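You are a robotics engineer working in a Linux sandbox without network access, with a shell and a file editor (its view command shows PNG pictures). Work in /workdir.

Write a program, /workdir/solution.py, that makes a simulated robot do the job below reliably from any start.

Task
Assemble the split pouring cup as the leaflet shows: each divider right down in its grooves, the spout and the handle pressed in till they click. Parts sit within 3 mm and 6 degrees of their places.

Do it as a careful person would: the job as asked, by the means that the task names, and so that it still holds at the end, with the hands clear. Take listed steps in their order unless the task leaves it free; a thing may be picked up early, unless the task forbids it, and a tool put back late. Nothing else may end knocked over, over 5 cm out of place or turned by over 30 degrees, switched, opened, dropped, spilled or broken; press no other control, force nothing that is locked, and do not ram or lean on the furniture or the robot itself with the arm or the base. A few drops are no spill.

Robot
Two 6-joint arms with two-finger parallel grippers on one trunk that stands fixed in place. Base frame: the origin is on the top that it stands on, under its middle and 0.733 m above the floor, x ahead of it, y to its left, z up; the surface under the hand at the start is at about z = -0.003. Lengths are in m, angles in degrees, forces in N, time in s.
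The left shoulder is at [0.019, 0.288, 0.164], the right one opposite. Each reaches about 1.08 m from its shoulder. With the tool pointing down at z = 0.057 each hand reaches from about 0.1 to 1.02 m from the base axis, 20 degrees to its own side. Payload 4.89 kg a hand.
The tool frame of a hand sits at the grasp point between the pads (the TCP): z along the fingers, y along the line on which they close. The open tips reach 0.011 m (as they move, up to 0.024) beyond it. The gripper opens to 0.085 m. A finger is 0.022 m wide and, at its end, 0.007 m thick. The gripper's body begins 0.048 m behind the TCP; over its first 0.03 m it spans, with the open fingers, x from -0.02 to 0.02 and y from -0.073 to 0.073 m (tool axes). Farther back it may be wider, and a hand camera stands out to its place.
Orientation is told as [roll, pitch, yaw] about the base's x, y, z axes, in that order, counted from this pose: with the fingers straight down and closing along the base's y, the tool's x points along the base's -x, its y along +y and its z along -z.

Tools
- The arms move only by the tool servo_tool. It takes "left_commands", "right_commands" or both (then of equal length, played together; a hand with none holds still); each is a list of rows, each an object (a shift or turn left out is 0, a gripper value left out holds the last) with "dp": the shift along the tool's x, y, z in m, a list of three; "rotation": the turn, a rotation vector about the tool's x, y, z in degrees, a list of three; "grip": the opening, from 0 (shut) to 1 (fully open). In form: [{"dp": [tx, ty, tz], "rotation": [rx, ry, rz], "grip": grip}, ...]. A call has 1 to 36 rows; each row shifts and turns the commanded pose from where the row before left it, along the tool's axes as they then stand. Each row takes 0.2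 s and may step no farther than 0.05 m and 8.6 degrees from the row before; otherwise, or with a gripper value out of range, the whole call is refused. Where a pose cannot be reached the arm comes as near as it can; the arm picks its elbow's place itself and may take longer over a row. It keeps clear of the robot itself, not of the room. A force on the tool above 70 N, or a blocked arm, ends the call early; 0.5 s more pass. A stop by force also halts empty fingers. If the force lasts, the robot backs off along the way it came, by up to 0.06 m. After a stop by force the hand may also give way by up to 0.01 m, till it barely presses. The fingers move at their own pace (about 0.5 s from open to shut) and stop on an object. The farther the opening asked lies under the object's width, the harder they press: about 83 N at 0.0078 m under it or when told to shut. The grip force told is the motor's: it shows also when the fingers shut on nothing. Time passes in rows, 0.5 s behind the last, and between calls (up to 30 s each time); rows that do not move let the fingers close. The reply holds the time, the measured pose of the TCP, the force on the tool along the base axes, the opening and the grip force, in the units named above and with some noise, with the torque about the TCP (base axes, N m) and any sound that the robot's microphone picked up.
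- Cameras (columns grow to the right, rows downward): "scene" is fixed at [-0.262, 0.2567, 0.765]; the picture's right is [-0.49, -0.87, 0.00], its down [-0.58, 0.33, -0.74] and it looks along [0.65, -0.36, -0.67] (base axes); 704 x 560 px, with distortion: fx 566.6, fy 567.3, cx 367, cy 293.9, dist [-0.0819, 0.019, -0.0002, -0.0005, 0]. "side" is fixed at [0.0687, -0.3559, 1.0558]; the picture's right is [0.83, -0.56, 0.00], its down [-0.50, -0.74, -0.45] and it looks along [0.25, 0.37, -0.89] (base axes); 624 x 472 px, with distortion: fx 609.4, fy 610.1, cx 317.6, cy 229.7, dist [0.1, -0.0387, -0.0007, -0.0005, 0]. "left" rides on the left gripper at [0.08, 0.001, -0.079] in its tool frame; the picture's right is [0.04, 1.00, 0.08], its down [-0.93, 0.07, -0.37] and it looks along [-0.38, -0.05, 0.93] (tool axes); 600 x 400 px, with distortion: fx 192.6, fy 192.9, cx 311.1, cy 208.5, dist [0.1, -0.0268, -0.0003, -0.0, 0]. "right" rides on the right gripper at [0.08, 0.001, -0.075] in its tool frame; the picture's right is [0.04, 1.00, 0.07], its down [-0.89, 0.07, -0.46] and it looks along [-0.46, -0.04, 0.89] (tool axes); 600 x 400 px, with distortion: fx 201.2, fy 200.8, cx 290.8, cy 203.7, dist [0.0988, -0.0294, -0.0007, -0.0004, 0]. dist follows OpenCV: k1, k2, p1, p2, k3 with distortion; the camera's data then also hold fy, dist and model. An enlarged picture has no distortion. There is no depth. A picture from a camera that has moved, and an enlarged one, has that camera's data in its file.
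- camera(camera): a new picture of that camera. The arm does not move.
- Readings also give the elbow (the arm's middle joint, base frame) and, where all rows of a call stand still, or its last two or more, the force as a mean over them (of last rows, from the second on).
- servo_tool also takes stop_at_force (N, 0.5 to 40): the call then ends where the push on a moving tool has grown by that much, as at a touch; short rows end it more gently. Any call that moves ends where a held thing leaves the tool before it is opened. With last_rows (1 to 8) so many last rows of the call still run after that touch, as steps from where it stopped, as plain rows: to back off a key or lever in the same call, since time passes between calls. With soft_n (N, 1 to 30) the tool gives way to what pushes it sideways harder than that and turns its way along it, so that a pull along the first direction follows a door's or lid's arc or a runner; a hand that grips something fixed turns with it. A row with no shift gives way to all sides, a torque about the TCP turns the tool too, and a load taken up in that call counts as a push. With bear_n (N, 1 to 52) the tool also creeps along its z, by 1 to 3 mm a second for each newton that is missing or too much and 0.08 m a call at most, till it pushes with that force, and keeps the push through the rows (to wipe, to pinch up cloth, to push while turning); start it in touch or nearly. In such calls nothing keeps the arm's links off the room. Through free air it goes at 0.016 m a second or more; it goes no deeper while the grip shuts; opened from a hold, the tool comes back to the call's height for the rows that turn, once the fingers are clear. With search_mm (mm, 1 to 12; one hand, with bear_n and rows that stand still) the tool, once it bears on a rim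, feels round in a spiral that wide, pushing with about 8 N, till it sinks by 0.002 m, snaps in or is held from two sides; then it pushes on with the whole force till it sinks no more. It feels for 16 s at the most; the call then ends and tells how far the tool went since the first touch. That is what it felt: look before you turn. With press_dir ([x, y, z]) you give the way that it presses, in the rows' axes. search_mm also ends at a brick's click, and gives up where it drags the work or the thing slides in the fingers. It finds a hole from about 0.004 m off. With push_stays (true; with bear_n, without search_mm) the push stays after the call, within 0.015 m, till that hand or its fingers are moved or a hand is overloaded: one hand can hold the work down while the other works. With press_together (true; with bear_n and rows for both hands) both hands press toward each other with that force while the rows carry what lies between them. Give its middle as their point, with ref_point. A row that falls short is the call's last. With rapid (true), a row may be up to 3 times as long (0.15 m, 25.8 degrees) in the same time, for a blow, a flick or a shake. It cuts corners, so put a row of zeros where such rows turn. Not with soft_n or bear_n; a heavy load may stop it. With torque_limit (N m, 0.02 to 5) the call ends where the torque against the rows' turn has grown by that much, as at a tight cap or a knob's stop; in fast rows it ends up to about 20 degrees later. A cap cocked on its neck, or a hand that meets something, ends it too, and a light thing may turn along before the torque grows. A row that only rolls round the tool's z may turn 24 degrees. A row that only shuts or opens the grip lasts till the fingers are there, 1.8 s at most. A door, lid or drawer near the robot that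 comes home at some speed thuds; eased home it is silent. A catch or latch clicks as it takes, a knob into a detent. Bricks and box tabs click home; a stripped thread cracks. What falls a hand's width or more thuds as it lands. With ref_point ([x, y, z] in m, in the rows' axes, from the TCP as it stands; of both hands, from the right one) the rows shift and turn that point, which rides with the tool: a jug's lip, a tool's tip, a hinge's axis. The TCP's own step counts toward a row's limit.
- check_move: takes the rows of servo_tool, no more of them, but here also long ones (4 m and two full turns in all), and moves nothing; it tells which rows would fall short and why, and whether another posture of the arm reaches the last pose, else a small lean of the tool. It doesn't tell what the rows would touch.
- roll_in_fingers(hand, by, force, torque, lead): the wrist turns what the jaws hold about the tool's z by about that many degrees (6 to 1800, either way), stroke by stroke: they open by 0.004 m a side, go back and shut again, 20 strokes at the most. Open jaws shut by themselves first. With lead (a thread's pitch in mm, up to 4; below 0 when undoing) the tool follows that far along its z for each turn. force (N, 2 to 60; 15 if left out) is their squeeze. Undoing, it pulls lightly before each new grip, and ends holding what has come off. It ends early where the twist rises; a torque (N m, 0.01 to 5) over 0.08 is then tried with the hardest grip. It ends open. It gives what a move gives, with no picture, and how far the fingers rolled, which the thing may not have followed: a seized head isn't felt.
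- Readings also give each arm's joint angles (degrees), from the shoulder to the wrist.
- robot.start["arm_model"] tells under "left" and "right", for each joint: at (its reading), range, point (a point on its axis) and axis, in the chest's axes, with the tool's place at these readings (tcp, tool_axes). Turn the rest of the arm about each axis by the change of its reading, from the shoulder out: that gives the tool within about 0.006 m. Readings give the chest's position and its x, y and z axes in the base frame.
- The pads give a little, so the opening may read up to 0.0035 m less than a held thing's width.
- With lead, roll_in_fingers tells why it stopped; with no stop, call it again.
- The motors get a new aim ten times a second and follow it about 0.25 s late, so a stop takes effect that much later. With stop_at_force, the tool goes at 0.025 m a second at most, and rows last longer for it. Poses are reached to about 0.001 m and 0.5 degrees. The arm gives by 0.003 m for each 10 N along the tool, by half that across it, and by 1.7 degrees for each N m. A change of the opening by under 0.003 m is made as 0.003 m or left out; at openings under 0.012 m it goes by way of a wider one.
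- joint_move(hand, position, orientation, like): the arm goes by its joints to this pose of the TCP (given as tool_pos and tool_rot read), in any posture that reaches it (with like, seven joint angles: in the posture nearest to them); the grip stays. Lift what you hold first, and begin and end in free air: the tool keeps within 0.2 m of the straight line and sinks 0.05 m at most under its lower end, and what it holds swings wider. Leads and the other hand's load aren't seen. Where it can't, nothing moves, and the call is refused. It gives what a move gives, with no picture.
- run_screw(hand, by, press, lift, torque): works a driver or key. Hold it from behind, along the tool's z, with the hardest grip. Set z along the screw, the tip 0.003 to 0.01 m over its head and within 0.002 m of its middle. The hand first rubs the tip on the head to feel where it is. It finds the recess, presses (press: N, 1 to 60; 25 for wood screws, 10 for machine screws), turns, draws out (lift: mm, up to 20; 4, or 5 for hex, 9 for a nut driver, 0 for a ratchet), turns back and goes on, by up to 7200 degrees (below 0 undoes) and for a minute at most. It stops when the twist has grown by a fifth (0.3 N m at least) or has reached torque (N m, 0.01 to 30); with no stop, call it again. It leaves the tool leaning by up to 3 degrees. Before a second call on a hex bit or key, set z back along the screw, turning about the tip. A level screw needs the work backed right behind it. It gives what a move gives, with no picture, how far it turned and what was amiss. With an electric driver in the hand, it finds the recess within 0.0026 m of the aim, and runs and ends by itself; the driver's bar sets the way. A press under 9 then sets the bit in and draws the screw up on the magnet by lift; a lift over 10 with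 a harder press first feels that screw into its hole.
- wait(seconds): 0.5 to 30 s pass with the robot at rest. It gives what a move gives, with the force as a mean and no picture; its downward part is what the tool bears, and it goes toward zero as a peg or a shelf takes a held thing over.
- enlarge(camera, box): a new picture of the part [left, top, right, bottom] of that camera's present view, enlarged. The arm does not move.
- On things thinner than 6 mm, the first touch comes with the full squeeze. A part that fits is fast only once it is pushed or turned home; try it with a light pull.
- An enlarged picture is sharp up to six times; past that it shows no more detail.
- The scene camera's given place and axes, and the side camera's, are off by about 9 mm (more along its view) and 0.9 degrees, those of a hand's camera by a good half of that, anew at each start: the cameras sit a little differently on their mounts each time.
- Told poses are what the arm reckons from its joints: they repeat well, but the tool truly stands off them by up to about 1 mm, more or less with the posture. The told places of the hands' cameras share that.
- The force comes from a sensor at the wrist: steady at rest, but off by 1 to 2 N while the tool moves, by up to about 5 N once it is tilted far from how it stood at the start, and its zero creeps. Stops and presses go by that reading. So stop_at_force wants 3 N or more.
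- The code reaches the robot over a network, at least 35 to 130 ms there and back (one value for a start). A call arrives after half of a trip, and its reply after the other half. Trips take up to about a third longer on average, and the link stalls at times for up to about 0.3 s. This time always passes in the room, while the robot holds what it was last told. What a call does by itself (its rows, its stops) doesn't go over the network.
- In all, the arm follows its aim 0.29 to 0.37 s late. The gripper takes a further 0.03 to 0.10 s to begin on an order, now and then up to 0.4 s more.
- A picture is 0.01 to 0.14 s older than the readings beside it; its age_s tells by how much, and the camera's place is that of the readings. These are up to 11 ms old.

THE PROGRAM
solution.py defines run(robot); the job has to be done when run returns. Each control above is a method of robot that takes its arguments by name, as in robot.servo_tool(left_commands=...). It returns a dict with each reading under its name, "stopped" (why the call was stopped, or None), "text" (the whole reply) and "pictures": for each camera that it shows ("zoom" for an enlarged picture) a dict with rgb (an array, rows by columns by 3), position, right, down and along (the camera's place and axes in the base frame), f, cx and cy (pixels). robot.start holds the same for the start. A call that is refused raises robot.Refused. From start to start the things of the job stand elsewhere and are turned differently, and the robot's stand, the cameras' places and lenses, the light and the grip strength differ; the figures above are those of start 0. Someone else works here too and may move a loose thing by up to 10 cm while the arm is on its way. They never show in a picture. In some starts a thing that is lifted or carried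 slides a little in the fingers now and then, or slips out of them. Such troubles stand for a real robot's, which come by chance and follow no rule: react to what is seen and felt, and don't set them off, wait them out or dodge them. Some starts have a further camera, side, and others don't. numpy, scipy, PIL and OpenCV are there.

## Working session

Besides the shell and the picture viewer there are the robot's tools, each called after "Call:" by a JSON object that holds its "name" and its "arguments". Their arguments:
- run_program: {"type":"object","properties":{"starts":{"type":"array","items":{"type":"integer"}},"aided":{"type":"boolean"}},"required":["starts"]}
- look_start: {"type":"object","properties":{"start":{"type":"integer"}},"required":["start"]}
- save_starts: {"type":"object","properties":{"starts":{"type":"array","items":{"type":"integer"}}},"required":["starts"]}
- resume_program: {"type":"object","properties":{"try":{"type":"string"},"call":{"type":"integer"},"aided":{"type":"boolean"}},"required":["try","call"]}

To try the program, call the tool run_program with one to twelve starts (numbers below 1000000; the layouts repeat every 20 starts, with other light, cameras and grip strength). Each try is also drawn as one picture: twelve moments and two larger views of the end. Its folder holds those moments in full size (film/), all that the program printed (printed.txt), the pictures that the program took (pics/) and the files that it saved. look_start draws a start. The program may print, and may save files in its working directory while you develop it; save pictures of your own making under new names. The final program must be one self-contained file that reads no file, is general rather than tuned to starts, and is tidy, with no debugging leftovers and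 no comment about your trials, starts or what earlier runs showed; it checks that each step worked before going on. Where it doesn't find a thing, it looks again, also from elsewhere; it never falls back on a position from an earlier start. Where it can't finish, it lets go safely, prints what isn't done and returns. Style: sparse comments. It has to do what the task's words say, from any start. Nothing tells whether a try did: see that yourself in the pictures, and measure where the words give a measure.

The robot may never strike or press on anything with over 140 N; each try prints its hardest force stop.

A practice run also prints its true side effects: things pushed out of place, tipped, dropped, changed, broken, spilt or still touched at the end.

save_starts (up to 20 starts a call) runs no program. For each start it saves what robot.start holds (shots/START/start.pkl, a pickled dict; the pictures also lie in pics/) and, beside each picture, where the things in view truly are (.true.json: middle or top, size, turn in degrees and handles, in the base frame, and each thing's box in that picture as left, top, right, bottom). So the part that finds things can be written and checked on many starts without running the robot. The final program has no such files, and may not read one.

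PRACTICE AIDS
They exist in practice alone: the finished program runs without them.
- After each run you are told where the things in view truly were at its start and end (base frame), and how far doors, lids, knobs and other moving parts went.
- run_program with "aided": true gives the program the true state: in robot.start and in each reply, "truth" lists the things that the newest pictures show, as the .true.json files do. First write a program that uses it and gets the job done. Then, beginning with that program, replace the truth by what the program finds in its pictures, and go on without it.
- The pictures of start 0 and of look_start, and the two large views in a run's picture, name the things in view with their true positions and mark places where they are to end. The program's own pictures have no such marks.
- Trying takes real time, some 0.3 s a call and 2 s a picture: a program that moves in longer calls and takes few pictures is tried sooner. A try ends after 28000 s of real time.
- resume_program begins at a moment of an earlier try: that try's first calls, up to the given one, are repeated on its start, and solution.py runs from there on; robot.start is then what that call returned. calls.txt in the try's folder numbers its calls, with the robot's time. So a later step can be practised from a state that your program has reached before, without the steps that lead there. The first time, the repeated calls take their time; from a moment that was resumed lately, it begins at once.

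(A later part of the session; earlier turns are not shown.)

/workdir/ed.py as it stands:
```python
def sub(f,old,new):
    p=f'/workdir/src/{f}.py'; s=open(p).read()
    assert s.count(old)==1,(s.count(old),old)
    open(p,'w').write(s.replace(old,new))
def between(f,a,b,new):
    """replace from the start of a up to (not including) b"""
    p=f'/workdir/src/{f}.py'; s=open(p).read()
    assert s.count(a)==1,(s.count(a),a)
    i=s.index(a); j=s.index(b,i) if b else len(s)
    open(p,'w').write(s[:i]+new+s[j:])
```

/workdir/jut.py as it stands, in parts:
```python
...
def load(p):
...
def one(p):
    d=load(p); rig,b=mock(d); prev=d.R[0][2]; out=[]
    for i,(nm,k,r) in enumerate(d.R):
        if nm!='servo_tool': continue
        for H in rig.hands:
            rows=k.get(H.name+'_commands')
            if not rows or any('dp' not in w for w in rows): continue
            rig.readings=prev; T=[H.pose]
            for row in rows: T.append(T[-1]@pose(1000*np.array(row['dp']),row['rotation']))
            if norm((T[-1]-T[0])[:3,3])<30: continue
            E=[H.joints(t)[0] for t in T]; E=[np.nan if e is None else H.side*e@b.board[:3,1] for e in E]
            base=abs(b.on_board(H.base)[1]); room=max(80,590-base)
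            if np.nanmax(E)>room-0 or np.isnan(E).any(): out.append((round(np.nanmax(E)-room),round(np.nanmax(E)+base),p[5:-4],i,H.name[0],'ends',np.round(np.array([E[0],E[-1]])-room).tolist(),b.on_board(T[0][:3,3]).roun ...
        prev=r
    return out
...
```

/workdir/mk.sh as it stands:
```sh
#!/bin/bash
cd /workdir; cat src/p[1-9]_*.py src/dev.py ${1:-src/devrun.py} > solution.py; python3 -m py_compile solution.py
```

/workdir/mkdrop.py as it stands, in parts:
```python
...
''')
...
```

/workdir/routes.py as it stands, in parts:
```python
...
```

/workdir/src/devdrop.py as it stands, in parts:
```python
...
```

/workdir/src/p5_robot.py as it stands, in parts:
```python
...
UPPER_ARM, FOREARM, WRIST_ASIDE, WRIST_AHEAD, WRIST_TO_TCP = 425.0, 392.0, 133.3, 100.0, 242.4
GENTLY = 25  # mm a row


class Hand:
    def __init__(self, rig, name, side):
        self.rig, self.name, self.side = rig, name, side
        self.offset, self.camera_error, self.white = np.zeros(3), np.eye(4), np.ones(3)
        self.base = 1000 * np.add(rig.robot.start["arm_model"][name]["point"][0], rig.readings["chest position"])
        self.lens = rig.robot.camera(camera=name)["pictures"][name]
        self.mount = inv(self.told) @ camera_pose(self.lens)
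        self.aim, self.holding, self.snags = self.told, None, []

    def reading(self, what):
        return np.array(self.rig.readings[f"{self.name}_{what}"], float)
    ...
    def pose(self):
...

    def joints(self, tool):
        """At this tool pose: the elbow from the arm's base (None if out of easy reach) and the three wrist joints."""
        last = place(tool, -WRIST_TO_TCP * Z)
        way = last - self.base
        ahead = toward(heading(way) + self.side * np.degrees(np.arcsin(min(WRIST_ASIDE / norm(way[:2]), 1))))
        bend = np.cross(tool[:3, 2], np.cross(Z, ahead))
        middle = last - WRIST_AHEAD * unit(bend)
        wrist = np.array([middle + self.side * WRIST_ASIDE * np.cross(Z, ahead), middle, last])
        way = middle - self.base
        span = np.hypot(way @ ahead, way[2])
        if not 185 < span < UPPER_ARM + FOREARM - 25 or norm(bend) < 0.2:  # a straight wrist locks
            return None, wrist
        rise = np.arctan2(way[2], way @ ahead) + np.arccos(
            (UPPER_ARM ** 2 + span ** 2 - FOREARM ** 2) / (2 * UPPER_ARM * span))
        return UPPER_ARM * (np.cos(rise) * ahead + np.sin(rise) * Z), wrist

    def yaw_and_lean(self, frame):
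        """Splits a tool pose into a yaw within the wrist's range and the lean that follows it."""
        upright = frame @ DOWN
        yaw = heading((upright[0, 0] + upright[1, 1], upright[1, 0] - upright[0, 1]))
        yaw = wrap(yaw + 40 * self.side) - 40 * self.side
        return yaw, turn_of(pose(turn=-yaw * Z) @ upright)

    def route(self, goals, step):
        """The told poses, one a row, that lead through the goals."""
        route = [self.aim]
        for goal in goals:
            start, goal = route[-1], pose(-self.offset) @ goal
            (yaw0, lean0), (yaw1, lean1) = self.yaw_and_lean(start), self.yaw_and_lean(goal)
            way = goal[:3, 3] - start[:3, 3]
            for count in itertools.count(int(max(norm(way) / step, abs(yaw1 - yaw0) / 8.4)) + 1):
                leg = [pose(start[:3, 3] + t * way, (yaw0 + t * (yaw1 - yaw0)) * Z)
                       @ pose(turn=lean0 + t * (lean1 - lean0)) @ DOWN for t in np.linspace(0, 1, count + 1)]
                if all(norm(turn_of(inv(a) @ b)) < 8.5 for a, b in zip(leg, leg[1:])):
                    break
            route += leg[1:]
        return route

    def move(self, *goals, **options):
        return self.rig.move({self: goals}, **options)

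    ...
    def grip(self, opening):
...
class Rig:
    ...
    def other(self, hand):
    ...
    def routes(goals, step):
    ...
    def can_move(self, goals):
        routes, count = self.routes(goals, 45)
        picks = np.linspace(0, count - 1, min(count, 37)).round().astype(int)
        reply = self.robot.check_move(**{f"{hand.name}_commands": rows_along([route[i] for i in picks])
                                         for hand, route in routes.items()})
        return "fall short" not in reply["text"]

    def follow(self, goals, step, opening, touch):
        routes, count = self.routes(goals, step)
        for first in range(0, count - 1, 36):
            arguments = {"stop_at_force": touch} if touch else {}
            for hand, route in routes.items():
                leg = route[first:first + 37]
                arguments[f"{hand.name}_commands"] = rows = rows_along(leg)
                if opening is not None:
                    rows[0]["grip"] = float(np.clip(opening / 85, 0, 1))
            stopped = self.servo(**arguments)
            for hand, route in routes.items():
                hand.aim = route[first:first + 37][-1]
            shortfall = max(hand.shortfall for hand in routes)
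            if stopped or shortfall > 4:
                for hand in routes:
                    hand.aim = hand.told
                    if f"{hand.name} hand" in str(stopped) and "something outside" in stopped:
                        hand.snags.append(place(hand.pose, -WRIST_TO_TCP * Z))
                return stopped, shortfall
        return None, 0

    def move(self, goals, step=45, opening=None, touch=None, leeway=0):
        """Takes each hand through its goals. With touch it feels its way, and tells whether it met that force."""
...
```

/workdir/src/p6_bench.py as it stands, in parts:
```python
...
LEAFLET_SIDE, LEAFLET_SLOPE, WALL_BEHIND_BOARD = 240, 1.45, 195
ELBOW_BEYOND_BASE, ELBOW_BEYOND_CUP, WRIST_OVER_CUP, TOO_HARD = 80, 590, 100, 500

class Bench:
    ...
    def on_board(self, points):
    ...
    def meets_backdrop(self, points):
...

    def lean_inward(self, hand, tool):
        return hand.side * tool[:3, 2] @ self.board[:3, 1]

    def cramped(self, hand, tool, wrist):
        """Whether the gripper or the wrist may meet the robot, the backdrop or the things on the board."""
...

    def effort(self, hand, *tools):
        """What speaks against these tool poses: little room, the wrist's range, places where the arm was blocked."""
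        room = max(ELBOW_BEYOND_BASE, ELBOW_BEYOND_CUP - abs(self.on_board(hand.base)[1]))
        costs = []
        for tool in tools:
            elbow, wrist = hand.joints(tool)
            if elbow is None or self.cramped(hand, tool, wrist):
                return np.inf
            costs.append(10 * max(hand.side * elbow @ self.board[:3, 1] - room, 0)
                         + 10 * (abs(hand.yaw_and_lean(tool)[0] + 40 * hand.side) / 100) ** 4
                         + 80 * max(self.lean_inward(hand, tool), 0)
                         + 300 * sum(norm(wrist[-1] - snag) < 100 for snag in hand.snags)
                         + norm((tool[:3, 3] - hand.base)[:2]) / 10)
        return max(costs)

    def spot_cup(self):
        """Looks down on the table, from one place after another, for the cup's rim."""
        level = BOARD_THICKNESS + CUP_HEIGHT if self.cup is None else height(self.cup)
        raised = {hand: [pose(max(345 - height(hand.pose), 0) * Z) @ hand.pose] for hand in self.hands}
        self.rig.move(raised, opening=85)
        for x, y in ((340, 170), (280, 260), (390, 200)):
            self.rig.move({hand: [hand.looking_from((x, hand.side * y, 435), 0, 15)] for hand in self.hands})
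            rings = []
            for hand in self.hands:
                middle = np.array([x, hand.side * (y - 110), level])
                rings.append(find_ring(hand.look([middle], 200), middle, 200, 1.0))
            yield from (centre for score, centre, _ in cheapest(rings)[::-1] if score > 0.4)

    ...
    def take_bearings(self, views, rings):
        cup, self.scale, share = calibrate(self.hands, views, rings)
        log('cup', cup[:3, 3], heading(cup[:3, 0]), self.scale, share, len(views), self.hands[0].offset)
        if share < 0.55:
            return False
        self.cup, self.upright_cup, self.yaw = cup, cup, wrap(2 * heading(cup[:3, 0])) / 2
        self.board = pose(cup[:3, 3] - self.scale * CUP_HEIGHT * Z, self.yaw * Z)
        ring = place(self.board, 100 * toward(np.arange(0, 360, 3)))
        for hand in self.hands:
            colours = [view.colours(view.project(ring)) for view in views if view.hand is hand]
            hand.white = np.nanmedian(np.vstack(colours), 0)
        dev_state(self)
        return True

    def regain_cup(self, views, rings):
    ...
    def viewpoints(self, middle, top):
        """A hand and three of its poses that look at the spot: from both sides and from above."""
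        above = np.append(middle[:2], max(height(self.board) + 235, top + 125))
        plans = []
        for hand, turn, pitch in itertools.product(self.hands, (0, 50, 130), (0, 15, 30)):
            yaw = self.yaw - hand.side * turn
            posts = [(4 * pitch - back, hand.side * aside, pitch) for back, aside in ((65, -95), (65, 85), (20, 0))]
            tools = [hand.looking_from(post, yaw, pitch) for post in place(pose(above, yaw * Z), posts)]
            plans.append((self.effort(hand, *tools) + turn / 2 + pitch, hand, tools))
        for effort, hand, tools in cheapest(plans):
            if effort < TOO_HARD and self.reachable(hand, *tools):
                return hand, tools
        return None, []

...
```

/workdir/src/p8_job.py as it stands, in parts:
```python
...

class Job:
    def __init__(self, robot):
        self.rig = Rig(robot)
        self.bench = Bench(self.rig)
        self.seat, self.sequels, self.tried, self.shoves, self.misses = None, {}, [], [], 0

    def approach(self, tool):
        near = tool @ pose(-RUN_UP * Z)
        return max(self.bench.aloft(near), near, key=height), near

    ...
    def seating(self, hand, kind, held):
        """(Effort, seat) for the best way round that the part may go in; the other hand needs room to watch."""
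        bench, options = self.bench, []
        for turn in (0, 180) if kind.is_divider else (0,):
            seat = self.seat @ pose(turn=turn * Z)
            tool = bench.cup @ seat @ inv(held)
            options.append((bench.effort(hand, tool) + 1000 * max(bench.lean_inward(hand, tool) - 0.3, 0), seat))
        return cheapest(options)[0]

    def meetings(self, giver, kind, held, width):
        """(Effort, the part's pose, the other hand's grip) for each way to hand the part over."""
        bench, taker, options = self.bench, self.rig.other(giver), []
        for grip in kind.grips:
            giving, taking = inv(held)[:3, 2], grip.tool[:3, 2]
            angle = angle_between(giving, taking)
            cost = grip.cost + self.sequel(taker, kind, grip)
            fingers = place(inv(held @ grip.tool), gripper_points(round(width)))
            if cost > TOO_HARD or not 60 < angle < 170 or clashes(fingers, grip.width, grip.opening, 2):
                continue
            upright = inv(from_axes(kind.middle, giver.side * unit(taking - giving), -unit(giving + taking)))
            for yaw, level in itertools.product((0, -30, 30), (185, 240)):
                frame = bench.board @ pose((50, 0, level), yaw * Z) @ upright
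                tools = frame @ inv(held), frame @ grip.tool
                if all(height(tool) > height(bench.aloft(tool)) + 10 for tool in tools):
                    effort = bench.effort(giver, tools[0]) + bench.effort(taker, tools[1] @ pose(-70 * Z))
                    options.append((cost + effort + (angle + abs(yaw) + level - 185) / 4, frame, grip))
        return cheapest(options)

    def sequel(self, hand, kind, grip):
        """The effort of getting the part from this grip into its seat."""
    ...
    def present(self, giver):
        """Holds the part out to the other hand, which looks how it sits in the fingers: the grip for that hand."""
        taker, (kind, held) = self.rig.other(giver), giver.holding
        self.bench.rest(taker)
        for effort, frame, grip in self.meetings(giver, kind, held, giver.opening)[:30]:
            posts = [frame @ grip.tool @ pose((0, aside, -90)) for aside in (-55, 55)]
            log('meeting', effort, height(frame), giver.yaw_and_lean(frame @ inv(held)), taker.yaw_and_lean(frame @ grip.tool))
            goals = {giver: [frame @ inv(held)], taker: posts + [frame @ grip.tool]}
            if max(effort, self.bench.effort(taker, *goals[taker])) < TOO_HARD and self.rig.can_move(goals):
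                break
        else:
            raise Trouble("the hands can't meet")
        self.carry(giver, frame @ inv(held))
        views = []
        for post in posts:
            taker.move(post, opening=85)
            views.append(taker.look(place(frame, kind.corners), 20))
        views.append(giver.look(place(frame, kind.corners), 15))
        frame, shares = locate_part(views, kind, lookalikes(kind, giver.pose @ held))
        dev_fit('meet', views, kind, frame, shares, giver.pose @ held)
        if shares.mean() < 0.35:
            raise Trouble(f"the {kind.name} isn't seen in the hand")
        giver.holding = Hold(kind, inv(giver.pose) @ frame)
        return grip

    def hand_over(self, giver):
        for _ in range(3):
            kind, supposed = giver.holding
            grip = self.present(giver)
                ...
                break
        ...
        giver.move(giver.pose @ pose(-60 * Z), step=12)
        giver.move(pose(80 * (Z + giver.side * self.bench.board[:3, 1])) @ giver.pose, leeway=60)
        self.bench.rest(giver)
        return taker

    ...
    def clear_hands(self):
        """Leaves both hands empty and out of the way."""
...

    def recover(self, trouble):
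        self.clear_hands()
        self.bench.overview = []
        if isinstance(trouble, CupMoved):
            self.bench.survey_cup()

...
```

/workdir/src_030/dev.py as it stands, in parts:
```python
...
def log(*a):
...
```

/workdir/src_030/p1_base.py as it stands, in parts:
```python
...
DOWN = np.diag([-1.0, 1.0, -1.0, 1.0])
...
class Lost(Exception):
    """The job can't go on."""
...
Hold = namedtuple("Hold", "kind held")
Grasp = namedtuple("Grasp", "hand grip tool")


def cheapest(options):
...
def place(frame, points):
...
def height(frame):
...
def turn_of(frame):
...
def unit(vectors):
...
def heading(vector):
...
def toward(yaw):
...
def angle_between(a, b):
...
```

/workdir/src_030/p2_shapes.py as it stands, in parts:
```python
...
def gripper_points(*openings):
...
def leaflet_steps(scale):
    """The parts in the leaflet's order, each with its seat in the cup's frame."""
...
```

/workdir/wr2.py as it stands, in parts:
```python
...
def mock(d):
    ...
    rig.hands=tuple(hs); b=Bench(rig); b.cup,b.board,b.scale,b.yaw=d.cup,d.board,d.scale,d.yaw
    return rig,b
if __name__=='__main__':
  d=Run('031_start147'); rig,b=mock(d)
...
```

```bash
cd /workdir && python3 - <<'E'
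from ed import *
sub('p1_base','''Grasp = namedtuple("Grasp", "hand grip tool")
''','''Grasp = namedtuple("Grasp", "hand grip tool")
Posture = namedtuple("Posture", "wrist jut easy")
''')
sub('p5_robot','''        self.aim, self.holding, self.snags = self.told, None, []
''','''        self.aim, self.holding, self.snags = self.told, None, []
        self.outward, self.elbow_room = side * Y, np.inf
''')
between('p5_robot','    def joints(self, tool):','    def yaw_and_lean','''    def posture(self, tool):
        """At this tool pose: the three wrist joints, how far the elbow juts out of its room, if the reach is easy."""
        last = place(tool, -WRIST_TO_TCP * Z)
        way = last - self.base
        ahead = toward(heading(way) + self.side * np.degrees(np.arcsin(min(WRIST_ASIDE / norm(way[:2]), 1))))
        bend = np.cross(tool[:3, 2], np.cross(Z, ahead))
        middle = last - WRIST_AHEAD * unit(bend)
        wrist = np.array([middle + self.side * WRIST_ASIDE * np.cross(Z, ahead), middle, last])
        way = middle - self.base
        span = np.hypot(way @ ahead, way[2])
        rise = np.arctan2(way[2], way @ ahead) + np.arccos(
            min((UPPER_ARM ** 2 + span ** 2 - FOREARM ** 2) / (2 * UPPER_ARM * span), 1))
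        easy = 185 < span < UPPER_ARM + FOREARM - 25 and norm(bend) > 0.2  # a straight wrist locks
        return Posture(wrist, UPPER_ARM * np.cos(rise) * ahead @ self.outward - self.elbow_room, easy)

''')
between('p6_bench','    def effort(self, hand, *tools):','    def spot_cup','''    def effort(self, hand, *tools):
        """What speaks against these tool poses: little room for the hand or the elbow, the wrist's range, the reach."""
        costs = []
        for tool in tools:
            wrist, jut, easy = hand.posture(tool)
            if not easy or self.cramped(hand, tool, wrist):
                return np.inf
            costs.append(10 * max(jut, 0)
                         + 10 * (abs(hand.yaw_and_lean(tool)[0] + 40 * hand.side) / 100) ** 4
                         + 80 * max(self.lean_inward(hand, tool), 0)
                         + norm((tool[:3, 3] - hand.base)[:2]) / 10)
        return max(costs)

''')
sub('p6_bench','''            hand.white = np.nanmedian(np.vstack(colours), 0)
''','''            hand.white = np.nanmedian(np.vstack(colours), 0)
            hand.outward = hand.side * self.board[:3, 1]
            hand.elbow_room = max(ELBOW_BEYOND_BASE, ELBOW_BEYOND_CUP - abs(self.on_board(hand.base)[1]))
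''')
s=open('wr2.py').read()
s=s.replace("    return rig,b\n","    for H in hs: H.outward=H.side*b.board[:3,1]; H.elbow_room=max(80,590-abs(b.on_board(H.base)[1]))\n    return rig,b\n")
open('wr2.py','w').write(s)
s=open('jut.py').read()
a=s.index("            E=[H.joints"); b=s.index("        prev=r")
s=s[:a]+"""            E=[H.posture(t).jut for t in T]; base=abs(b.on_board(H.base)[1])
            if max(E)>0: out.append((round(max(E)),round(max(E)+base+H.elbow_room),p[5:-4],i,H.name[0],'ends',round(E[0]),round(E[-1]),b.on_board(T[0][:3,3]).round().astype(int).tolist(),b.on_board(T[-1][:3,3]).round().astype(int).tolist(),'LEANT' if 'leant' in r['text'] else ''))
"""+s[b:]
open('jut.py','w').write(s)
E
timeout 500 python3 jut.py 2>&1 | tail -34
```

```text
303
101 720 036_start15 549 r ends -77 -135 [209, -389, 579] [-144, -77, 90] LEANT
97 716 036_start15 519 r ends -76 -160 [208, -389, 579] [-152, -65, 80] LEANT
71 661 024_start5 368 r ends -80 -91 [171, -357, 579] [-208, -112, 56] 
64 654 035_start18 189 r ends -78 -124 [176, -363, 575] [-217, -76, 55] 
64 654 024_start5 345 r ends -17 -81 [-179, -113, 141] [172, -357, 580] 
62 652 021_start106 352 l ends -86 25 [125, 350, 576] [-187, 146, 154] 
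60 650 026_start7 536 l ends -106 29 [154, 330, 576] [-172, 153, 137] 
60 650 024_start18 127 r ends -77 -127 [179, -360, 576] [-216, -72, 57] 
59 679 020_start15 253 r ends -77 -162 [209, -390, 578] [-212, -71, 55] 
58 648 021_start107 361 l ends -105 28 [155, 330, 575] [-179, 142, 157] 
57 657 024_start0 750 l ends 57 -76 [49, 140, 310] [193, 369, 574] 
57 657 024_start0 749 l ends -19 57 [49, 60, 229] [49, 140, 310] 
56 646 027_start5 375 r ends -46 -80 [-195, -69, 191] [172, -356, 580] 
55 645 021_start107 363 l ends 28 12 [-178, 142, 158] [-40, 257, 157] 
51 641 026_start7 549 l ends 35 -106 [-174, 156, 138] [56, 339, 283] 
51 641 021_start106 354 l ends 27 19 [-188, 147, 155] [-50, 263, 155] 
49 648 028_start0 377 l ends -78 -77 [-189, 47, 191] [192, 370, 574] 
49 639 024_start18 107 r ends -62 -77 [-179, -71, 141] [179, -360, 576] 
46 636 036_start6 484 l ends -85 26 [124, 350, 575] [-12, 121, 244] 
45 635 027_start5 110 r ends -80 -34 [172, -357, 578] [-148, -99, 141] 
40 640 025_start120 250 l ends 40 -25 [-5, 101, 287] [105, 101, 286] 
39 639 025_start120 248 l ends -76 39 [195, 369, 575] [-3, 101, 286] 
39 638 028_start0 260 l ends -189 -77 [-270, -36, 139] [192, 370, 572] 
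35 654 020_start15 278 r ends 35 -77 [21, -134, 307] [209, -390, 580] 
34 624 028_start5 343 r ends -80 -186 [173, -356, 580] [-217, -10, 54] 
29 619 029_start138 50 r ends -21 4 [11, -140, 181] [10, -320, 182] 
25 615 036_start6 486 l ends 25 -1 [-12, 121, 244] [27, 53, 321] 
22 612 035_start18 160 r ends -77 -64 [175, -360, 576] [-90, -74, 139] 
22 612 034_start5 422 r ends -24 -79 [-23, -100, 142] [177, -349, 581] 
22 612 022_start118 43 r ends -17 -16 [17, -153, 175] [17, -333, 174] 
21 611 020_start9 268 l ends -119 -66 [78, 317, 575] [-221, 119, 66] 
20 610 034_start18 43 r ends -29 1 [18, -135, 176] [19, -315, 176] 
```

```bash
cd /workdir && python3 - <<'E'
from ed import *
between('p5_robot','    def route(self, goals, step):','    def move(self, *goals, **options):','''    def leg(self, start, goal, step, bow):
        """The poses from start to goal, on a line that bows inward by so much, but not past its inner end."""
        (yaw0, lean0), (yaw1, lean1) = self.yaw_and_lean(start), self.yaw_and_lean(goal)
        way = goal[:3, 3] - start[:3, 3]
        out = way @ self.outward
        for count in itertools.count(int(max((norm(way) + 4 * bow) / step, abs(yaw1 - yaw0) / 8.4)) + 1):
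            leg = []
            for t in np.linspace(0, 1, count + 1):
                at = start[:3, 3] + t * way - min(4 * t * (1 - t) * bow, t * out - min(out, 0)) * self.outward
                leg.append(pose(at, (yaw0 + t * (yaw1 - yaw0)) * Z) @ pose(turn=lean0 + t * (lean1 - lean0)) @ DOWN)
            if all(norm(turn_of(inv(a) @ b)) < 8.5 for a, b in zip(leg, leg[1:])):
                return leg

    def route(self, goals, step):
        """The told poses, one a row, that lead through the goals without swinging the elbow out on the way."""
        route = [self.aim]
        for goal in goals:
            legs = []
            for bow in (0, 50, 100, 150):
                leg = self.leg(route[-1], pose(-self.offset) @ goal, step, bow)
                juts = [self.posture(tool).jut for tool in leg]
                legs.append((max(juts) + bow / 10, leg[1:]))
                if max(juts) < max(juts[0], juts[-1], 15) + 5:
                    break
            route += cheapest(legs)[0][1]
        return route

    def obstructed(self, route):
        """Whether the route takes the elbow too far out, or the wrist to where the arm was blocked before."""
        return any(jut > ELBOW_SLACK or any(norm(wrist[-1] - snag) < 60 for snag in self.snags)
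                   for wrist, jut, _ in map(self.posture, route))

''')
sub('p5_robot','GENTLY = 25  # mm a row\n','ELBOW_BEYOND_BASE, ELBOW_BEYOND_CUP, ELBOW_SLACK = 80, 590, 45\nGENTLY = 25  # mm a row\n')
sub('p6_bench','ELBOW_BEYOND_BASE, ELBOW_BEYOND_CUP, WRIST_OVER_CUP, TOO_HARD = 80, 590, 100, 500','WRIST_OVER_CUP, TOO_HARD = 100, 500')
sub('p5_robot','''        routes, count = self.routes(goals, 45)
''','''        routes, count = self.routes(goals, 45)
        if any(hand.obstructed(route[2:]) for hand, route in routes.items()):
            log('OBSTRUCTED', [round(max(hand.posture(t).jut for t in route)) for hand, route in routes.items()])
            return False
''')
sub('p5_robot','''                    if f"{hand.name} hand" in str(stopped) and "something outside" in stopped:
                        hand.snags.append(place(hand.pose, -WRIST_TO_TCP * Z))
''','''                    if f"{hand.name} hand" in str(stopped) and "blocked" in stopped and "other arm" not in stopped:
                        hand.snags.append(hand.posture(hand.told).wrist[-1])
''')
sub('p8_job','''        giver.move(pose(80 * (Z + giver.side * self.bench.board[:3, 1])) @ giver.pose, leeway=60)
''','''        exits = [pose(80 * Z + aside * giver.outward + ahead * self.bench.board[:3, 0]) @ giver.pose
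                 for aside, ahead in ((80, 0), (80, 50), (40, 50), (40, 0))]
        giver.move(min(exits, key=lambda tool: self.bench.effort(giver, tool)), leeway=60)
''')
sub('p8_job','''    def recover(self, trouble):
        self.clear_hands()
''','''    def recover(self, trouble):
        if sum(len(hand.snags) for hand in self.rig.hands) > 3:
            raise Lost("the arms keep meeting something")
        self.clear_hands()
''')
sub('p6_bench','''    def lean_inward(self, hand, tool):
        return hand.side * tool[:3, 2] @ self.board[:3, 1]

''','')
sub('p6_bench','80 * max(self.lean_inward(hand, tool), 0)','80 * max(tool[:3, 2] @ hand.outward, 0)')
sub('p8_job','max(bench.lean_inward(hand, tool) - 0.3, 0)','max(tool[:3, 2] @ hand.outward - 0.3, 0)')
s=open('jut.py').read()
a=s.index("            if max(E)>0:"); b=s.index("        prev=r")
s=s[:a]+"""            if max(E)>0:
                H.aim=T[0]; H.offset=0*Z; N=H.route([T[-1]],45); new=max(H.posture(t).jut for t in N); st=max(norm((p-q)[:3,3]) for p,q in zip(N,N[1:])); assert st<=45.01
                out.append((round(max(E)),'->',round(new),p[5:-4],i,H.name[0],'ends',round(E[0]),round(E[-1]),'rows',len(T),len(N),'backdrop',[sum(b.meets_backdrop(place(t,gripper_points(20))).any() for t in Q) for Q in (T,N)]))
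"""+s[b:].replace('o[2]','o[3]')+"    print('worst new',sorted((o[2],o[3],o[4],o[7],o[8]) for o in out)[-12:])\n"
open('jut2.py','w').write(s)
E
grep -n lean_inward src/p*; timeout 500 python3 jut2.py 2>&1 | tail -36
```

```text
302
101 -> 0 036_start15 549 r ends -77 -135 rows 19 30 backdrop [2, 3]
97 -> -5 036_start15 519 r ends -76 -160 rows 19 30 backdrop [2, 3]
71 -> 5 024_start5 368 r ends -80 -92 rows 19 26 backdrop [1, 1]
64 -> 12 024_start5 345 r ends -17 -81 rows 16 24 backdrop [2, 1]
63 -> 2 035_start18 189 r ends -78 -124 rows 19 26 backdrop [1, 1]
62 -> 34 021_start106 352 l ends -86 25 rows 15 23 backdrop [0, 0]
60 -> 39 026_start7 536 l ends -106 29 rows 15 19 backdrop [0, 0]
60 -> -1 024_start18 127 r ends -77 -128 rows 19 26 backdrop [1, 1]
60 -> -1 020_start15 253 r ends -77 -162 rows 20 27 backdrop [2, 3]
58 -> 37 021_start107 361 l ends -105 28 rows 15 19 backdrop [0, 0]
57 -> 57 024_start0 750 l ends 57 -76 rows 14 13 backdrop [6, 5]
57 -> 57 024_start0 749 l ends -19 57 rows 5 4 backdrop [0, 0]
56 -> -11 027_start5 375 r ends -46 -80 rows 16 24 backdrop [2, 1]
55 -> 28 021_start107 363 l ends 28 12 rows 7 10 backdrop [0, 0]
51 -> 35 026_start7 549 l ends 35 -106 rows 13 13 backdrop [0, 0]
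51 -> 27 021_start106 354 l ends 26 20 rows 7 10 backdrop [0, 0]
49 -> -11 024_start18 107 r ends -63 -77 rows 17 24 backdrop [2, 1]
48 -> 16 028_start0 377 l ends -78 -77 rows 17 20 backdrop [2, 2]
46 -> 46 036_start6 484 l ends -85 26 rows 14 13 backdrop [0, 0]
45 -> 18 027_start5 110 r ends -80 -34 rows 16 19 backdrop [1, 1]
39 -> 39 025_start120 250 l ends 39 -25 rows 5 4 backdrop [0, 0]
39 -> 9 028_start0 260 l ends -189 -77 rows 19 23 backdrop [2, 2]
38 -> 38 025_start120 248 l ends -76 38 rows 12 11 backdrop [1, 1]
35 -> 35 020_start15 278 r ends 35 -77 rows 12 11 backdrop [6, 5]
34 -> 7 028_start5 343 r ends -80 -186 rows 20 22 backdrop [1, 1]
29 -> 29 029_start138 50 r ends -21 4 rows 7 6 backdrop [0, 0]
26 -> 26 036_start6 486 l ends 26 -1 rows 5 4 backdrop [0, 0]
22 -> 22 022_start118 43 r ends -17 -16 rows 7 6 backdrop [0, 0]
22 -> 5 034_start5 422 r ends -24 -79 rows 15 18 backdrop [2, 1]
22 -> -1 035_start18 160 r ends -77 -64 rows 16 19 backdrop [1, 1]
21 -> 12 020_start9 268 l ends -119 -66 rows 17 15 backdrop [0, 0]
20 -> 20 034_start18 43 r ends -29 1 rows 7 6 backdrop [0, 0]
worst new [(77, '036_start15', 475, 77, -77), (77, '036_start15', 557, 77, 76), (78, '036_start15', 422, 71, 78), (78, '036_start15', 523, 75, 78), (79, '036_start15', 553, 76, 79), (80, '036_start15', 469, 76, 80), (80, '036_start15', 608, 71, 80), (81, '036_start15', 417, 72, 81), (82, '036_start15', 465, 76, 82), (83, '036_start15', 460, 76, 83), (85, '036_start15', 413, 75, 85), (86, '036_start15', 456, 76, 86)]
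```

```bash
cd /workdir && python3 mkfinal.py && python3 mkdrop.py 'steps[:1]+steps[5:]' "{'w':1,'s':1,'h':0.7}" 0.25 0.7
```

```text
1798 lines; long: []
```

Call:
{"name": "run_program", "arguments": {"starts": [15,35,155,5,18,7,11,6]}}

```text
start 15: the program ran to its end; ended at 829 s after 517 calls; force stops 0; side effects: none; picture: runs/037_start15/film.png
truly, at the start (base frame, m): wide divider middle [0.25, -0.151, 0.056], turned -104.0 degrees; medium divider middle [0.343, 0.235, 0.056], turned -104.0 degrees; medium divider middle [0.235, -0.216, 0.056], turned -104.0 degrees; narrow divider middle [0.266, -0.085, 0.056], turned -104.0 degrees; narrow divider middle [0.359, 0.301, 0.056], turned -104.0 degrees; cup spout middle [0.154, -0.095, 0.044], turned -144.0 degrees; cup handle middle [0.237, 0.308, 0.048], turned -179.0 degrees; split cup leaflet middle [0.53, 0.022, 0.123], turned -104.0 degrees; split pouring cup middle [0.305, 0.076, 0.045], turned 166.0 degrees
truly, at the end (base frame, m): wide divider middle [0.306, 0.077, 0.056], turned 166.0 degrees; medium divider middle [0.343, 0.235, 0.056], turned -104.0 degrees; medium divider middle [0.235, -0.216, 0.056], turned -104.0 degrees; narrow divider middle [0.266, -0.085, 0.056], turned -104.0 degrees; narrow divider middle [0.359, 0.301, 0.056], turned -104.0 degrees; cup spout middle [0.288, 0.006, 0.079], turned 166.0 degrees; cup handle middle [0.324, 0.15, 0.058], turned 167.0 degrees
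wide divider: the wide divider has moved
wide divider: test drop at 0.69
wide divider: the fingers met something on their way
wide divider: the fingers met something on their way
spout: test drop at 0.43
spout: the finger tips didn't land where they should
The cup is assembled.

start 35: the program ran to its end; ended at 608 s after 391 calls; force stops 0; side effects: none; picture: runs/037_start35/film.png
truly, at the start (base frame, m): wide divider middle [0.25, -0.151, 0.056], turned -104.0 degrees; medium divider middle [0.343, 0.235, 0.056], turned -104.0 degrees; medium divider middle [0.235, -0.216, 0.056], turned -104.0 degrees; narrow divider middle [0.266, -0.085, 0.056], turned -104.0 degrees; narrow divider middle [0.359, 0.301, 0.056], turned -104.0 degrees; cup spout middle [0.154, -0.095, 0.044], turned -144.0 degrees; cup handle middle [0.237, 0.308, 0.048], turned -179.0 degrees; split cup leaflet middle [0.53, 0.022, 0.123], turned -104.0 degrees; split pouring cup middle [0.305, 0.076, 0.045], turned 166.0 degrees
truly, at the end (base frame, m): wide divider middle [0.305, 0.076, 0.056], turned -13.0 degrees; medium divider middle [0.344, 0.236, 0.056], turned -104.0 degrees; medium divider middle [0.234, -0.216, 0.056], turned -104.0 degrees; narrow divider middle [0.266, -0.085, 0.056], turned -104.0 degrees; narrow divider middle [0.359, 0.301, 0.056], turned -104.0 degrees; cup spout middle [0.288, 0.006, 0.079], turned 167.0 degrees; cup handle middle [0.323, 0.15, 0.058], turned 166.0 degrees
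wide divider: test drop at 0.48
spout: test drop at 0.67
handle: test drop at 0.31
The cup is assembled.

start 155: the program ran to its end; ended at 1007 s after 634 calls; force stops 0; side effects: none; picture: runs/037_start155/film.png
truly, at the start (base frame, m): wide divider middle [0.25, -0.151, 0.056], turned -104.0 degrees; medium divider middle [0.344, 0.237, 0.056], turned -104.0 degrees; medium divider middle [0.235, -0.216, 0.056], turned -104.0 degrees; narrow divider middle [0.266, -0.085, 0.056], turned -104.0 degrees; narrow divider middle [0.359, 0.301, 0.056], turned -104.0 degrees; cup spout middle [0.154, -0.095, 0.044], turned -144.0 degrees; cup handle middle [0.237, 0.308, 0.048], turned -179.0 degrees; split cup leaflet middle [0.53, 0.022, 0.123], turned -104.0 degrees; split pouring cup middle [0.305, 0.076, 0.045], turned 166.0 degrees
truly, at the end (base frame, m): wide divider middle [0.306, 0.077, 0.056], turned -14.0 degrees; medium divider middle [0.343, 0.235, 0.056], turned -104.0 degrees; medium divider middle [0.235, -0.217, 0.056], turned -104.0 degrees; narrow divider middle [0.267, -0.082, 0.056], turned -104.0 degrees; narrow divider middle [0.359, 0.301, 0.056], turned -104.0 degrees; cup spout middle [0.289, 0.007, 0.079], turned 166.0 degrees; cup handle middle [0.324, 0.151, 0.058], turned 166.0 degrees
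wide divider: test drop at 0.40
wide divider: stopped in row 8 (right hand): the held thing left the tool; the commanded pose is now the measured one
spout: test drop at 0.52
handle: test drop at 0.47
handle: the hands can't meet
The cup is assembled.

start 5: the program ran to its end; ended at 764 s after 524 calls; force stops 0; side effects: none; picture: runs/037_start5/film.png
truly, at the start (base frame, m): wide divider middle [0.278, -0.19, 0.055], turned -104.0 degrees; medium divider middle [0.373, 0.191, 0.055], turned -104.0 degrees; medium divider middle [0.262, -0.255, 0.055], turned -104.0 degrees; narrow divider middle [0.294, -0.124, 0.055], turned -104.0 degrees; narrow divider middle [0.389, 0.256, 0.055], turned -104.0 degrees; cup spout middle [0.184, -0.134, 0.043], turned -144.0 degrees; cup handle middle [0.268, 0.264, 0.047], turned -179.0 degrees; split cup leaflet middle [0.558, -0.021, 0.123], turned -104.0 degrees; split pouring cup middle [0.334, 0.034, 0.044], turned 166.0 degrees; split cup work board middle [0.306, 0.041, 0.03], turned -104.0 degrees
truly, at the end (base frame, m): wide divider middle [0.335, 0.034, 0.055], turned 167.0 degrees; medium divider middle [0.373, 0.191, 0.055], turned -104.0 degrees; medium divider middle [0.262, -0.255, 0.055], turned -104.0 degrees; narrow divider middle [0.294, -0.125, 0.055], turned -104.0 degrees; narrow divider middle [0.389, 0.256, 0.055], turned -104.0 degrees; cup spout middle [0.318, -0.035, 0.078], turned 167.0 degrees; cup handle middle [0.351, 0.108, 0.057], turned 167.0 degrees
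wide divider: test drop at 0.44
spout: test drop at 0.27
handle: test drop at 0.54
handle: stopped in row 6 (left hand): the held thing left the tool; the commanded pose is now the measured one
handle: the handle has moved
The cup is assembled.

start 18: the program ran to its end; ended at 761 s after 487 calls; force stops 0; side effects: none; picture: runs/037_start18/film.png
truly, at the start (base frame, m): wide divider middle [0.275, -0.186, 0.058], turned -104.0 degrees; medium divider middle [0.37, 0.195, 0.058], turned -104.0 degrees; medium divider middle [0.259, -0.251, 0.058], turned -104.0 degrees; narrow divider middle [0.291, -0.121, 0.058], turned -104.0 degrees; narrow divider middle [0.386, 0.26, 0.058], turned -104.0 degrees; cup spout middle [0.175, -0.12, 0.046], turned 36.0 degrees; cup handle middle [0.265, 0.268, 0.05], turned -179.0 degrees; split cup leaflet middle [0.555, -0.018, 0.126], turned -104.0 degrees; split pouring cup middle [0.331, 0.038, 0.047], turned 166.0 degrees; split cup work board middle [0.303, 0.045, 0.032], turned -104.0 degrees
truly, at the end (base frame, m): wide divider middle [0.332, 0.038, 0.058], turned 169.0 degrees; medium divider middle [0.371, 0.197, 0.058], turned -104.0 degrees; medium divider middle [0.259, -0.251, 0.058], turned -104.0 degrees; narrow divider middle [0.291, -0.121, 0.058], turned -104.0 degrees; narrow divider middle [0.386, 0.26, 0.058], turned -104.0 degrees; cup spout middle [0.317, -0.032, 0.08], turned 167.0 degrees; cup handle middle [0.346, 0.112, 0.06], turned 169.0 degrees
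wide divider: test drop at 0.43
spout: test drop at 0.32
handle: test drop at 0.43
The cup is assembled.

start 7: the program ran to its end; ended at 1007 s after 626 calls; force stops 0; side effects: none; picture: runs/037_start7/film.png
truly, at the start (base frame, m): wide divider middle [0.397, -0.222, 0.057], turned -76.0 degrees; medium divider middle [0.306, 0.147, 0.057], turned -76.0 degrees; medium divider middle [0.413, -0.285, 0.057], turned -76.0 degrees; narrow divider middle [0.382, -0.159, 0.057], turned -76.0 degrees; narrow divider middle [0.291, 0.21, 0.057], turned -76.0 degrees; cup spout middle [0.291, -0.217, 0.045], turned -116.0 degrees; cup handle middle [0.184, 0.162, 0.049], turned -151.0 degrees; split cup leaflet middle [0.57, 0.056, 0.127], turned -77.0 degrees; split pouring cup middle [0.344, -0.005, 0.046], turned -166.0 degrees; split cup work board middle [0.317, -0.012, 0.032], turned -76.0 degrees
truly, at the end (base frame, m): wide divider middle [0.346, -0.005, 0.057], turned -165.0 degrees; medium divider middle [0.306, 0.149, 0.057], turned -76.0 degrees; medium divider middle [0.413, -0.283, 0.057], turned -76.0 degrees; narrow divider middle [0.382, -0.157, 0.057], turned -76.0 degrees; narrow divider middle [0.291, 0.212, 0.057], turned -76.0 degrees; cup spout middle [0.363, -0.072, 0.079], turned -166.0 degrees; cup handle middle [0.326, 0.065, 0.059], turned -165.0 degrees
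wide divider: test drop at 0.63
spout: test drop at 0.38
spout: the finger tips didn't land where they should
handle: test drop at 0.62
handle: stopped in row 7 (right hand): the held thing left the tool; the commanded pose is now the measured one
The cup is assembled.

start 11: the program ran to its end; ended at 773 s after 477 calls; force stops 0; side effects: none; picture: runs/037_start11/film.png
truly, at the start (base frame, m): wide divider middle [0.373, -0.259, 0.059], turned -77.0 degrees; medium divider middle [0.287, 0.119, 0.059], turned -77.0 degrees; medium divider middle [0.387, -0.324, 0.059], turned -77.0 degrees; narrow divider middle [0.358, -0.195, 0.059], turned -77.0 degrees; narrow divider middle [0.272, 0.184, 0.059], turned -77.0 degrees; cup spout middle [0.255, -0.245, 0.047], turned 63.0 degrees; cup handle middle [0.162, 0.137, 0.051], turned -152.0 degrees; split cup leaflet middle [0.548, 0.014, 0.128], turned -77.0 degrees; split pouring cup middle [0.322, -0.037, 0.048], turned -167.0 degrees; split cup work board middle [0.295, -0.043, 0.034], turned -77.0 degrees
truly, at the end (base frame, m): wide divider middle [0.322, -0.035, 0.059], turned 11.0 degrees; medium divider middle [0.287, 0.119, 0.059], turned -77.0 degrees; medium divider middle [0.387, -0.324, 0.059], turned -77.0 degrees; narrow divider middle [0.358, -0.195, 0.059], turned -77.0 degrees; narrow divider middle [0.272, 0.184, 0.059], turned -77.0 degrees; cup spout middle [0.336, -0.105, 0.082], turned -168.0 degrees; cup handle middle [0.308, 0.037, 0.061], turned -169.0 degrees
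wide divider: test drop at 0.65
spout: test drop at 0.63
handle: test drop at 0.49
handle: the finger tips didn't land where they should
The cup is assembled.

start 6: the program ran to its end; ended at 752 s after 453 calls; force stops 0; side effects: none; picture: runs/037_start6/film.png
truly, at the start (base frame, m): wide divider middle [0.393, -0.271, 0.059], turned -80.0 degrees; medium divider middle [0.321, 0.128, 0.059], turned -80.0 degrees; medium divider middle [0.405, -0.339, 0.059], turned -80.0 degrees; narrow divider middle [0.381, -0.203, 0.059], turned -80.0 degrees; narrow divider middle [0.308, 0.196, 0.059], turned -80.0 degrees; cup spout middle [0.28, -0.259, 0.047], turned -120.0 degrees; cup handle middle [0.191, 0.152, 0.051], turned -155.0 degrees; split cup leaflet middle [0.593, -0.007, 0.125], turned -80.0 degrees; split pouring cup middle [0.35, -0.037, 0.048], turned -170.0 degrees
truly, at the end (base frame, m): wide divider middle [0.35, -0.037, 0.059], turned -170.0 degrees; medium divider middle [0.321, 0.128, 0.059], turned -80.0 degrees; medium divider middle [0.405, -0.339, 0.059], turned -80.0 degrees; narrow divider middle [0.381, -0.203, 0.059], turned -80.0 degrees; narrow divider middle [0.308, 0.196, 0.059], turned -80.0 degrees; cup spout middle [0.363, -0.109, 0.083], turned -171.0 degrees; cup handle middle [0.337, 0.04, 0.062], turned -170.0 degrees
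wide divider: test drop at 0.65
spout: test drop at 0.54
spout: the hands can't meet
The cup is assembled.
```

```bash
cd /workdir && grep -h -c -E "leant|hardest press|blocked" runs/037*/log.txt | tr '\n' ' '; grep -c OBSTRUCTED runs/037*/log.txt | tr '\n' ' '; echo; for r in 037_start155 037_start6; do grep -B14 "hands can't meet" runs/$r/log.txt | sed 's/array//g; s/  */ /g' | sed -E 's/([0-9])\.[0-9]+/\1/g' | cut -c1-190 | tail -15; done; python3 routes.py; python3 - <<'E'
from jut import *
for p in sorted(glob.glob('slim/037*.pkl')):
    d=load(p); rig,b=mock(d); w=1e9; j5=99
    for nm,k,r in d.R:
        if nm=='servo_tool':
            rig.readings=r
            for H in rig.hands: w=min(w,H.posture(H.pose).wrist[:,2].min()-height(b.board)); j5=min(j5,abs(r[H.name+'_joint angles'][5]))
    print(p[5:-4],'max jut',max([o[0] for o in one(p)]+[0]),'lowest wrist',round(w),'joint5',j5)
E
```

```text
0 0 0 0 0 0 0 0 runs/037_start11/log.txt:0 runs/037_start15/log.txt:5 runs/037_start155/log.txt:0 runs/037_start18/log.txt:0 runs/037_start35/log.txt:0 runs/037_start5/log.txt:0 runs/037_start6/log.txt:0 runs/037_start7/log.txt:0 
[467] released 6 0 [ 0. -0 0]
[469] released 85 0 [0 0 0]
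[479] cup moved [-0 -0 0] [ 0. 0. -0.] 0
[479] seated handle right [0 0] d [12. 11 14] r [ 10 -36 22. ]
[487] cup moved [-0 0 -0] [ 0. 0. -0.] 0
[487] seated handle left [0 0] d [30 16 -4] r [32 19 2]
[497] lumps handle [(7380, -71, 111, 14), (2737, 12, 169, 11), (466, 12, -298, -8), (379, 9, -302, 21), (269, 22, 193, 56)]
[503] find handle left [0 0] d [-64 99 12. ] r [-42 17 96]
[505] find handle left [0 0 0] d [-72 112 13] r [ 41 -37 89]
[505] terrain False 0 False
[505] plan 246 left False 15 hindrance 2 [ 31 0. -34 ] [-0 0. -0] (-97, ([ 0, 5, -0. ]))
[508] pre handle left 1 d [-72 112 13] r [ 41 -37 89]
[512] gripped left 15 15 [ 0. -0 0] 49
[512] way out [ 0. 0. 25.]
[514] TROUBLE the hands can't meet
[283] meeting inf 235 (160, ([-82, -0, -0. ])) (-109, ([ -0, -82, 0. ]))
[283] meeting inf 235 (-139, ([-82, -0, 0. ])) (-49, ([ -0, -82, -0. ]))
[283] meeting inf 235 (190, ([-82, -0, -0. ])) (100, ([ 0, 82, 0. ]))
[283] meeting inf 235 (160, ([-82, -0, -0. ])) (70, ([ 0, 82, 0. ]))
[283] meeting inf 235 (-139, ([-82, -0, 0. ])) (130, ([ 0, 82, 0. ]))
[283] meeting inf 235 (-139, ([-75, -0, 0. ])) (-49, ([ -0, -75, 0. ]))
[283] meeting inf 235 (-139, ([-75, -0, 0. ])) (130, ([ 0, 75, -0. ]))
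[283] meeting inf 206 (10, ([82, 0, 0. ])) (100, ([-0, 82, -0. ]))
[283] meeting inf 261 (10, ([82, 0, 0. ])) (100, ([-0, 82, -0. ]))
[283] meeting inf 206 (-19, ([82, 0, -0. ])) (70, ([-0, 82, -0. ]))
[283] meeting inf 261 (-19, ([82, 0, -0. ])) (70, ([-0, 82, -0. ]))
[283] meeting inf 206 (40, ([82, 0, 0. ])) (130, ([-0, 82, 0. ]))
[283] meeting inf 261 (40, ([82, 0, 0. ])) (130, ([-0, 82, 0. ]))
[283] meeting inf 261 (10, ([82, 0, 0. ])) (-79, ([ 0, -82, -0. ]))
[283] TROUBLE the hands can't meet
105
037_start11 max jut 39 lowest wrist 194 joint5 12.3
037_start15 max jut 44 lowest wrist 201 joint5 22.6
037_start155 max jut 24 lowest wrist 249 joint5 44.2
037_start18 max jut 19 lowest wrist 203 joint5 13.7
037_start35 max jut 10 lowest wrist 246 joint5 44.6
037_start5 max jut 20 lowest wrist 247 joint5 44.7
037_start6 max jut 0 lowest wrist 180 joint5 10.5
037_start7 max jut 10 lowest wrist 211 joint5 15.8
```

```bash
cd /workdir && awk '{k=substr($1,2)+0; if(k>=262&&k<=283) print}' runs/037_start6/log.txt | grep -v "meeting inf" | sed 's/array//g; s/  */ /g' | sed -E 's/([0-9])\.[0-9]+/\1/g' | cut -c1-230 | tail -24; cat > meet.py <<'E'
from jut import *
def case(run,call,name,hand):
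    d=load(f'slim/{run}.pkl'); rig,b=mock(d); job=Job.__new__(Job); job.rig,job.bench=rig,b
    fits=pickle.load(open(f'runs/{run}/fits.pkl','rb')); f=[f for f in fits if f['tag']=='pre' and f['calls'][-1]<call][-1]
    kind,seat=[s for s in leaflet_steps(d.scale) if s[0].name==name][0]; job.seat,job.sequels=seat,{}
    rig.readings=d.R[call][2]; G=[h for h in rig.hands if h.name==hand][0]; T=rig.other(G); held=inv(G.pose)@f['frame']
    g=min(kind.spare_grips,key=lambda g:np.abs((g.tool-inv(held))*(30,30,30,1)).max())
    print(run,'off plan',(held@g.tool)[:3,3],turn_of(held@g.tool),G.opening,g.width)
    for h,w in ((inv(g.tool),g.width),(held,G.opening)):
        M=[m for m in job.meetings(G,kind,h,w) if m[0]<500]; print(' options',len(M))
        for e,fr,gr in M[:8]:
            ts=[fr@gr.tool@pose((0,a,-90)) for a in (-55,55)]+[fr@gr.tool]
            print('   ',round(e),round(angle_between(inv(h)[:3,2],gr.tool[:3,2]),2),[(round(min(b.effort(T,t),9999)),T.posture(t).easy) for t in ts])
case('037_start155',512,'handle','left')
E
python3 meet.py
```

```text
[267] lumps spout [(8677, -80, -216, 14)]
[273] find spout right [0 0] d [ -89 -212 31] r [ 6 -34 -103]
[275] find spout right [0 0 0] d [ -78 -212 19] r [-166 -68 -1]
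[275] terrain False 0 False
[275] plan 295 right False 5 hindrance 0 [ 0. 0. -9] [0. 0. 1.] (145, ([-0, 0, -0. ]))
[278] pre spout right 0 d [ -78 -212 19] r [-166 -68 -1]
[281] gripped right 6 5 [-0 -0 0] 72
[281] way out [-0 0 80. ]
[283] meeting 253 261 (-19, ([82, 0, -0. ])) (70, ([-0, 82, -0. ]))
[283] meeting 279 261 (-19, ([82, 0, -0. ])) (-109, ([ 0, -82, -0. ]))
[283] meeting 312 261 (-19, ([82, 0, -0. ])) (70, ([-0, 82, -0. ]))
[283] meeting 337 261 (-19, ([82, 0, -0. ])) (-109, ([ 0, -82, -0. ]))
[283] meeting 533 235 (160, ([-75, -0, -0. ])) (-109, ([ -0, -75, 0. ]))
[283] meeting 551 235 (190, ([-75, -0, -0. ])) (-79, ([ -0, -75, -0. ]))
[283] meeting 583 235 (160, ([-75, -0, -0. ])) (70, ([ 0, 75, -0. ]))
[283] meeting 627 235 (190, ([-75, -0, -0. ])) (100, ([ 0, 75, -0. ]))
[283] TROUBLE the hands can't meet
037_start155 off plan [-0.57 -0.52  0.96] [-0.06 -0.08  0.14] 15.6 15.180082354810986
 options 12
    189 60.0 [(52, True), (251, True), (55, True)]
    198 60.0 [(59, True), (50, True), (57, True)]
    203 60.0 [(52, True), (320, True), (55, True)]
    204 60.0 [(177, True), (52, True), (54, True)]
    211 60.0 [(9999, True), (50, True), (57, True)]
    255 60.0 [(65, True), (74, True), (72, True)]
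    269 60.0 [(65, True), (9999, True), (72, True)]
    274 60.0 [(294, True), (95, True), (97, True)]
 options 0
```

```bash
cd /workdir && python3 - <<'E'
from ed import *
sub('p8_job','''class Job:
''','''def taking_posts(tool):
    """From where a hand views the part that it is about to take over at this pose."""
    return [tool @ pose((0, aside, -90)) for aside in (-55, 55)]


class Job:
''')
sub('p8_job','not 60 < angle < 170','not 57 < angle < 172')
sub('p8_job','itertools.product((0, -30, 30), (185, 240))','itertools.product((0, -18, 18, -36, 36), (185, 240))')
sub('p8_job','bench.effort(taker, tools[1] @ pose(-70 * Z))','bench.effort(taker, tools[1], *taking_posts(tools[1]))')
sub('p8_job','posts = [frame @ grip.tool @ pose((0, aside, -90)) for aside in (-55, 55)]','posts = taking_posts(frame @ grip.tool)')
sub('p8_job','if max(effort, self.bench.effort(taker, *goals[taker])) < TOO_HARD and','if effort < TOO_HARD and')
E
cat > sing.py <<'E'
from jut import *
import time
def go(run):
    d=load(f'slim/{run}.pkl'); rig,b=mock(d); job=Job.__new__(Job); job.rig,job.bench=rig,b; out=[]
    for kind,seat in [leaflet_steps(d.scale)[i] for i in (3,5,6)]:
        job.seat,job.sequels=seat,{}; t=time.process_time()
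        c=np.array([[job.sequel(h,kind,g) for h in rig.hands] for g in kind.spare_grips[::5]])
        out.append(f'{kind.name} {(c<500).sum()}/{c.size} {np.median(c[c<500]):.0f} {(time.process_time()-t)/c.size:.2f}s')
    print(run,out,flush=True)
Pool(2).map(go,('035_start8','037_start15','035_start7','037_start6'))
E
timeout 560 python3 sing.py; python3 meet.py | grep -E "options|off"
```

```text
037_start15 ['narrow divider 102/116 187 0.41s', 'spout 42/42 211 0.47s', 'handle 97/116 212 0.11s']
035_start8 ['narrow divider 102/116 196 0.44s', 'spout 42/42 223 0.48s', 'handle 100/116 220 0.12s']
035_start7 ['narrow divider 102/108 192 0.43s', 'spout 37/42 213 0.48s', 'handle 97/116 210 0.12s']
037_start6 ['narrow divider 102/116 188 0.45s', 'spout 37/42 215 0.48s', 'handle 93/116 209 0.12s']
037_start155 off plan [-0.57 -0.52  0.96] [-0.06 -0.08  0.14] 15.6 15.180082354810986
 options 12
 options 12
```

```bash
cd /workdir && sed -i 's/57 < angle < 172/57 < angle < 167/' src/p8_job.py && python3 mkfinal.py && python3 mkdrop.py 'steps' "{'w':0.4,'m':0.3,'n':0.4,'s':0.6,'h':0.6}" 0.25 0.9
```

```text
1803 lines; long: []
```

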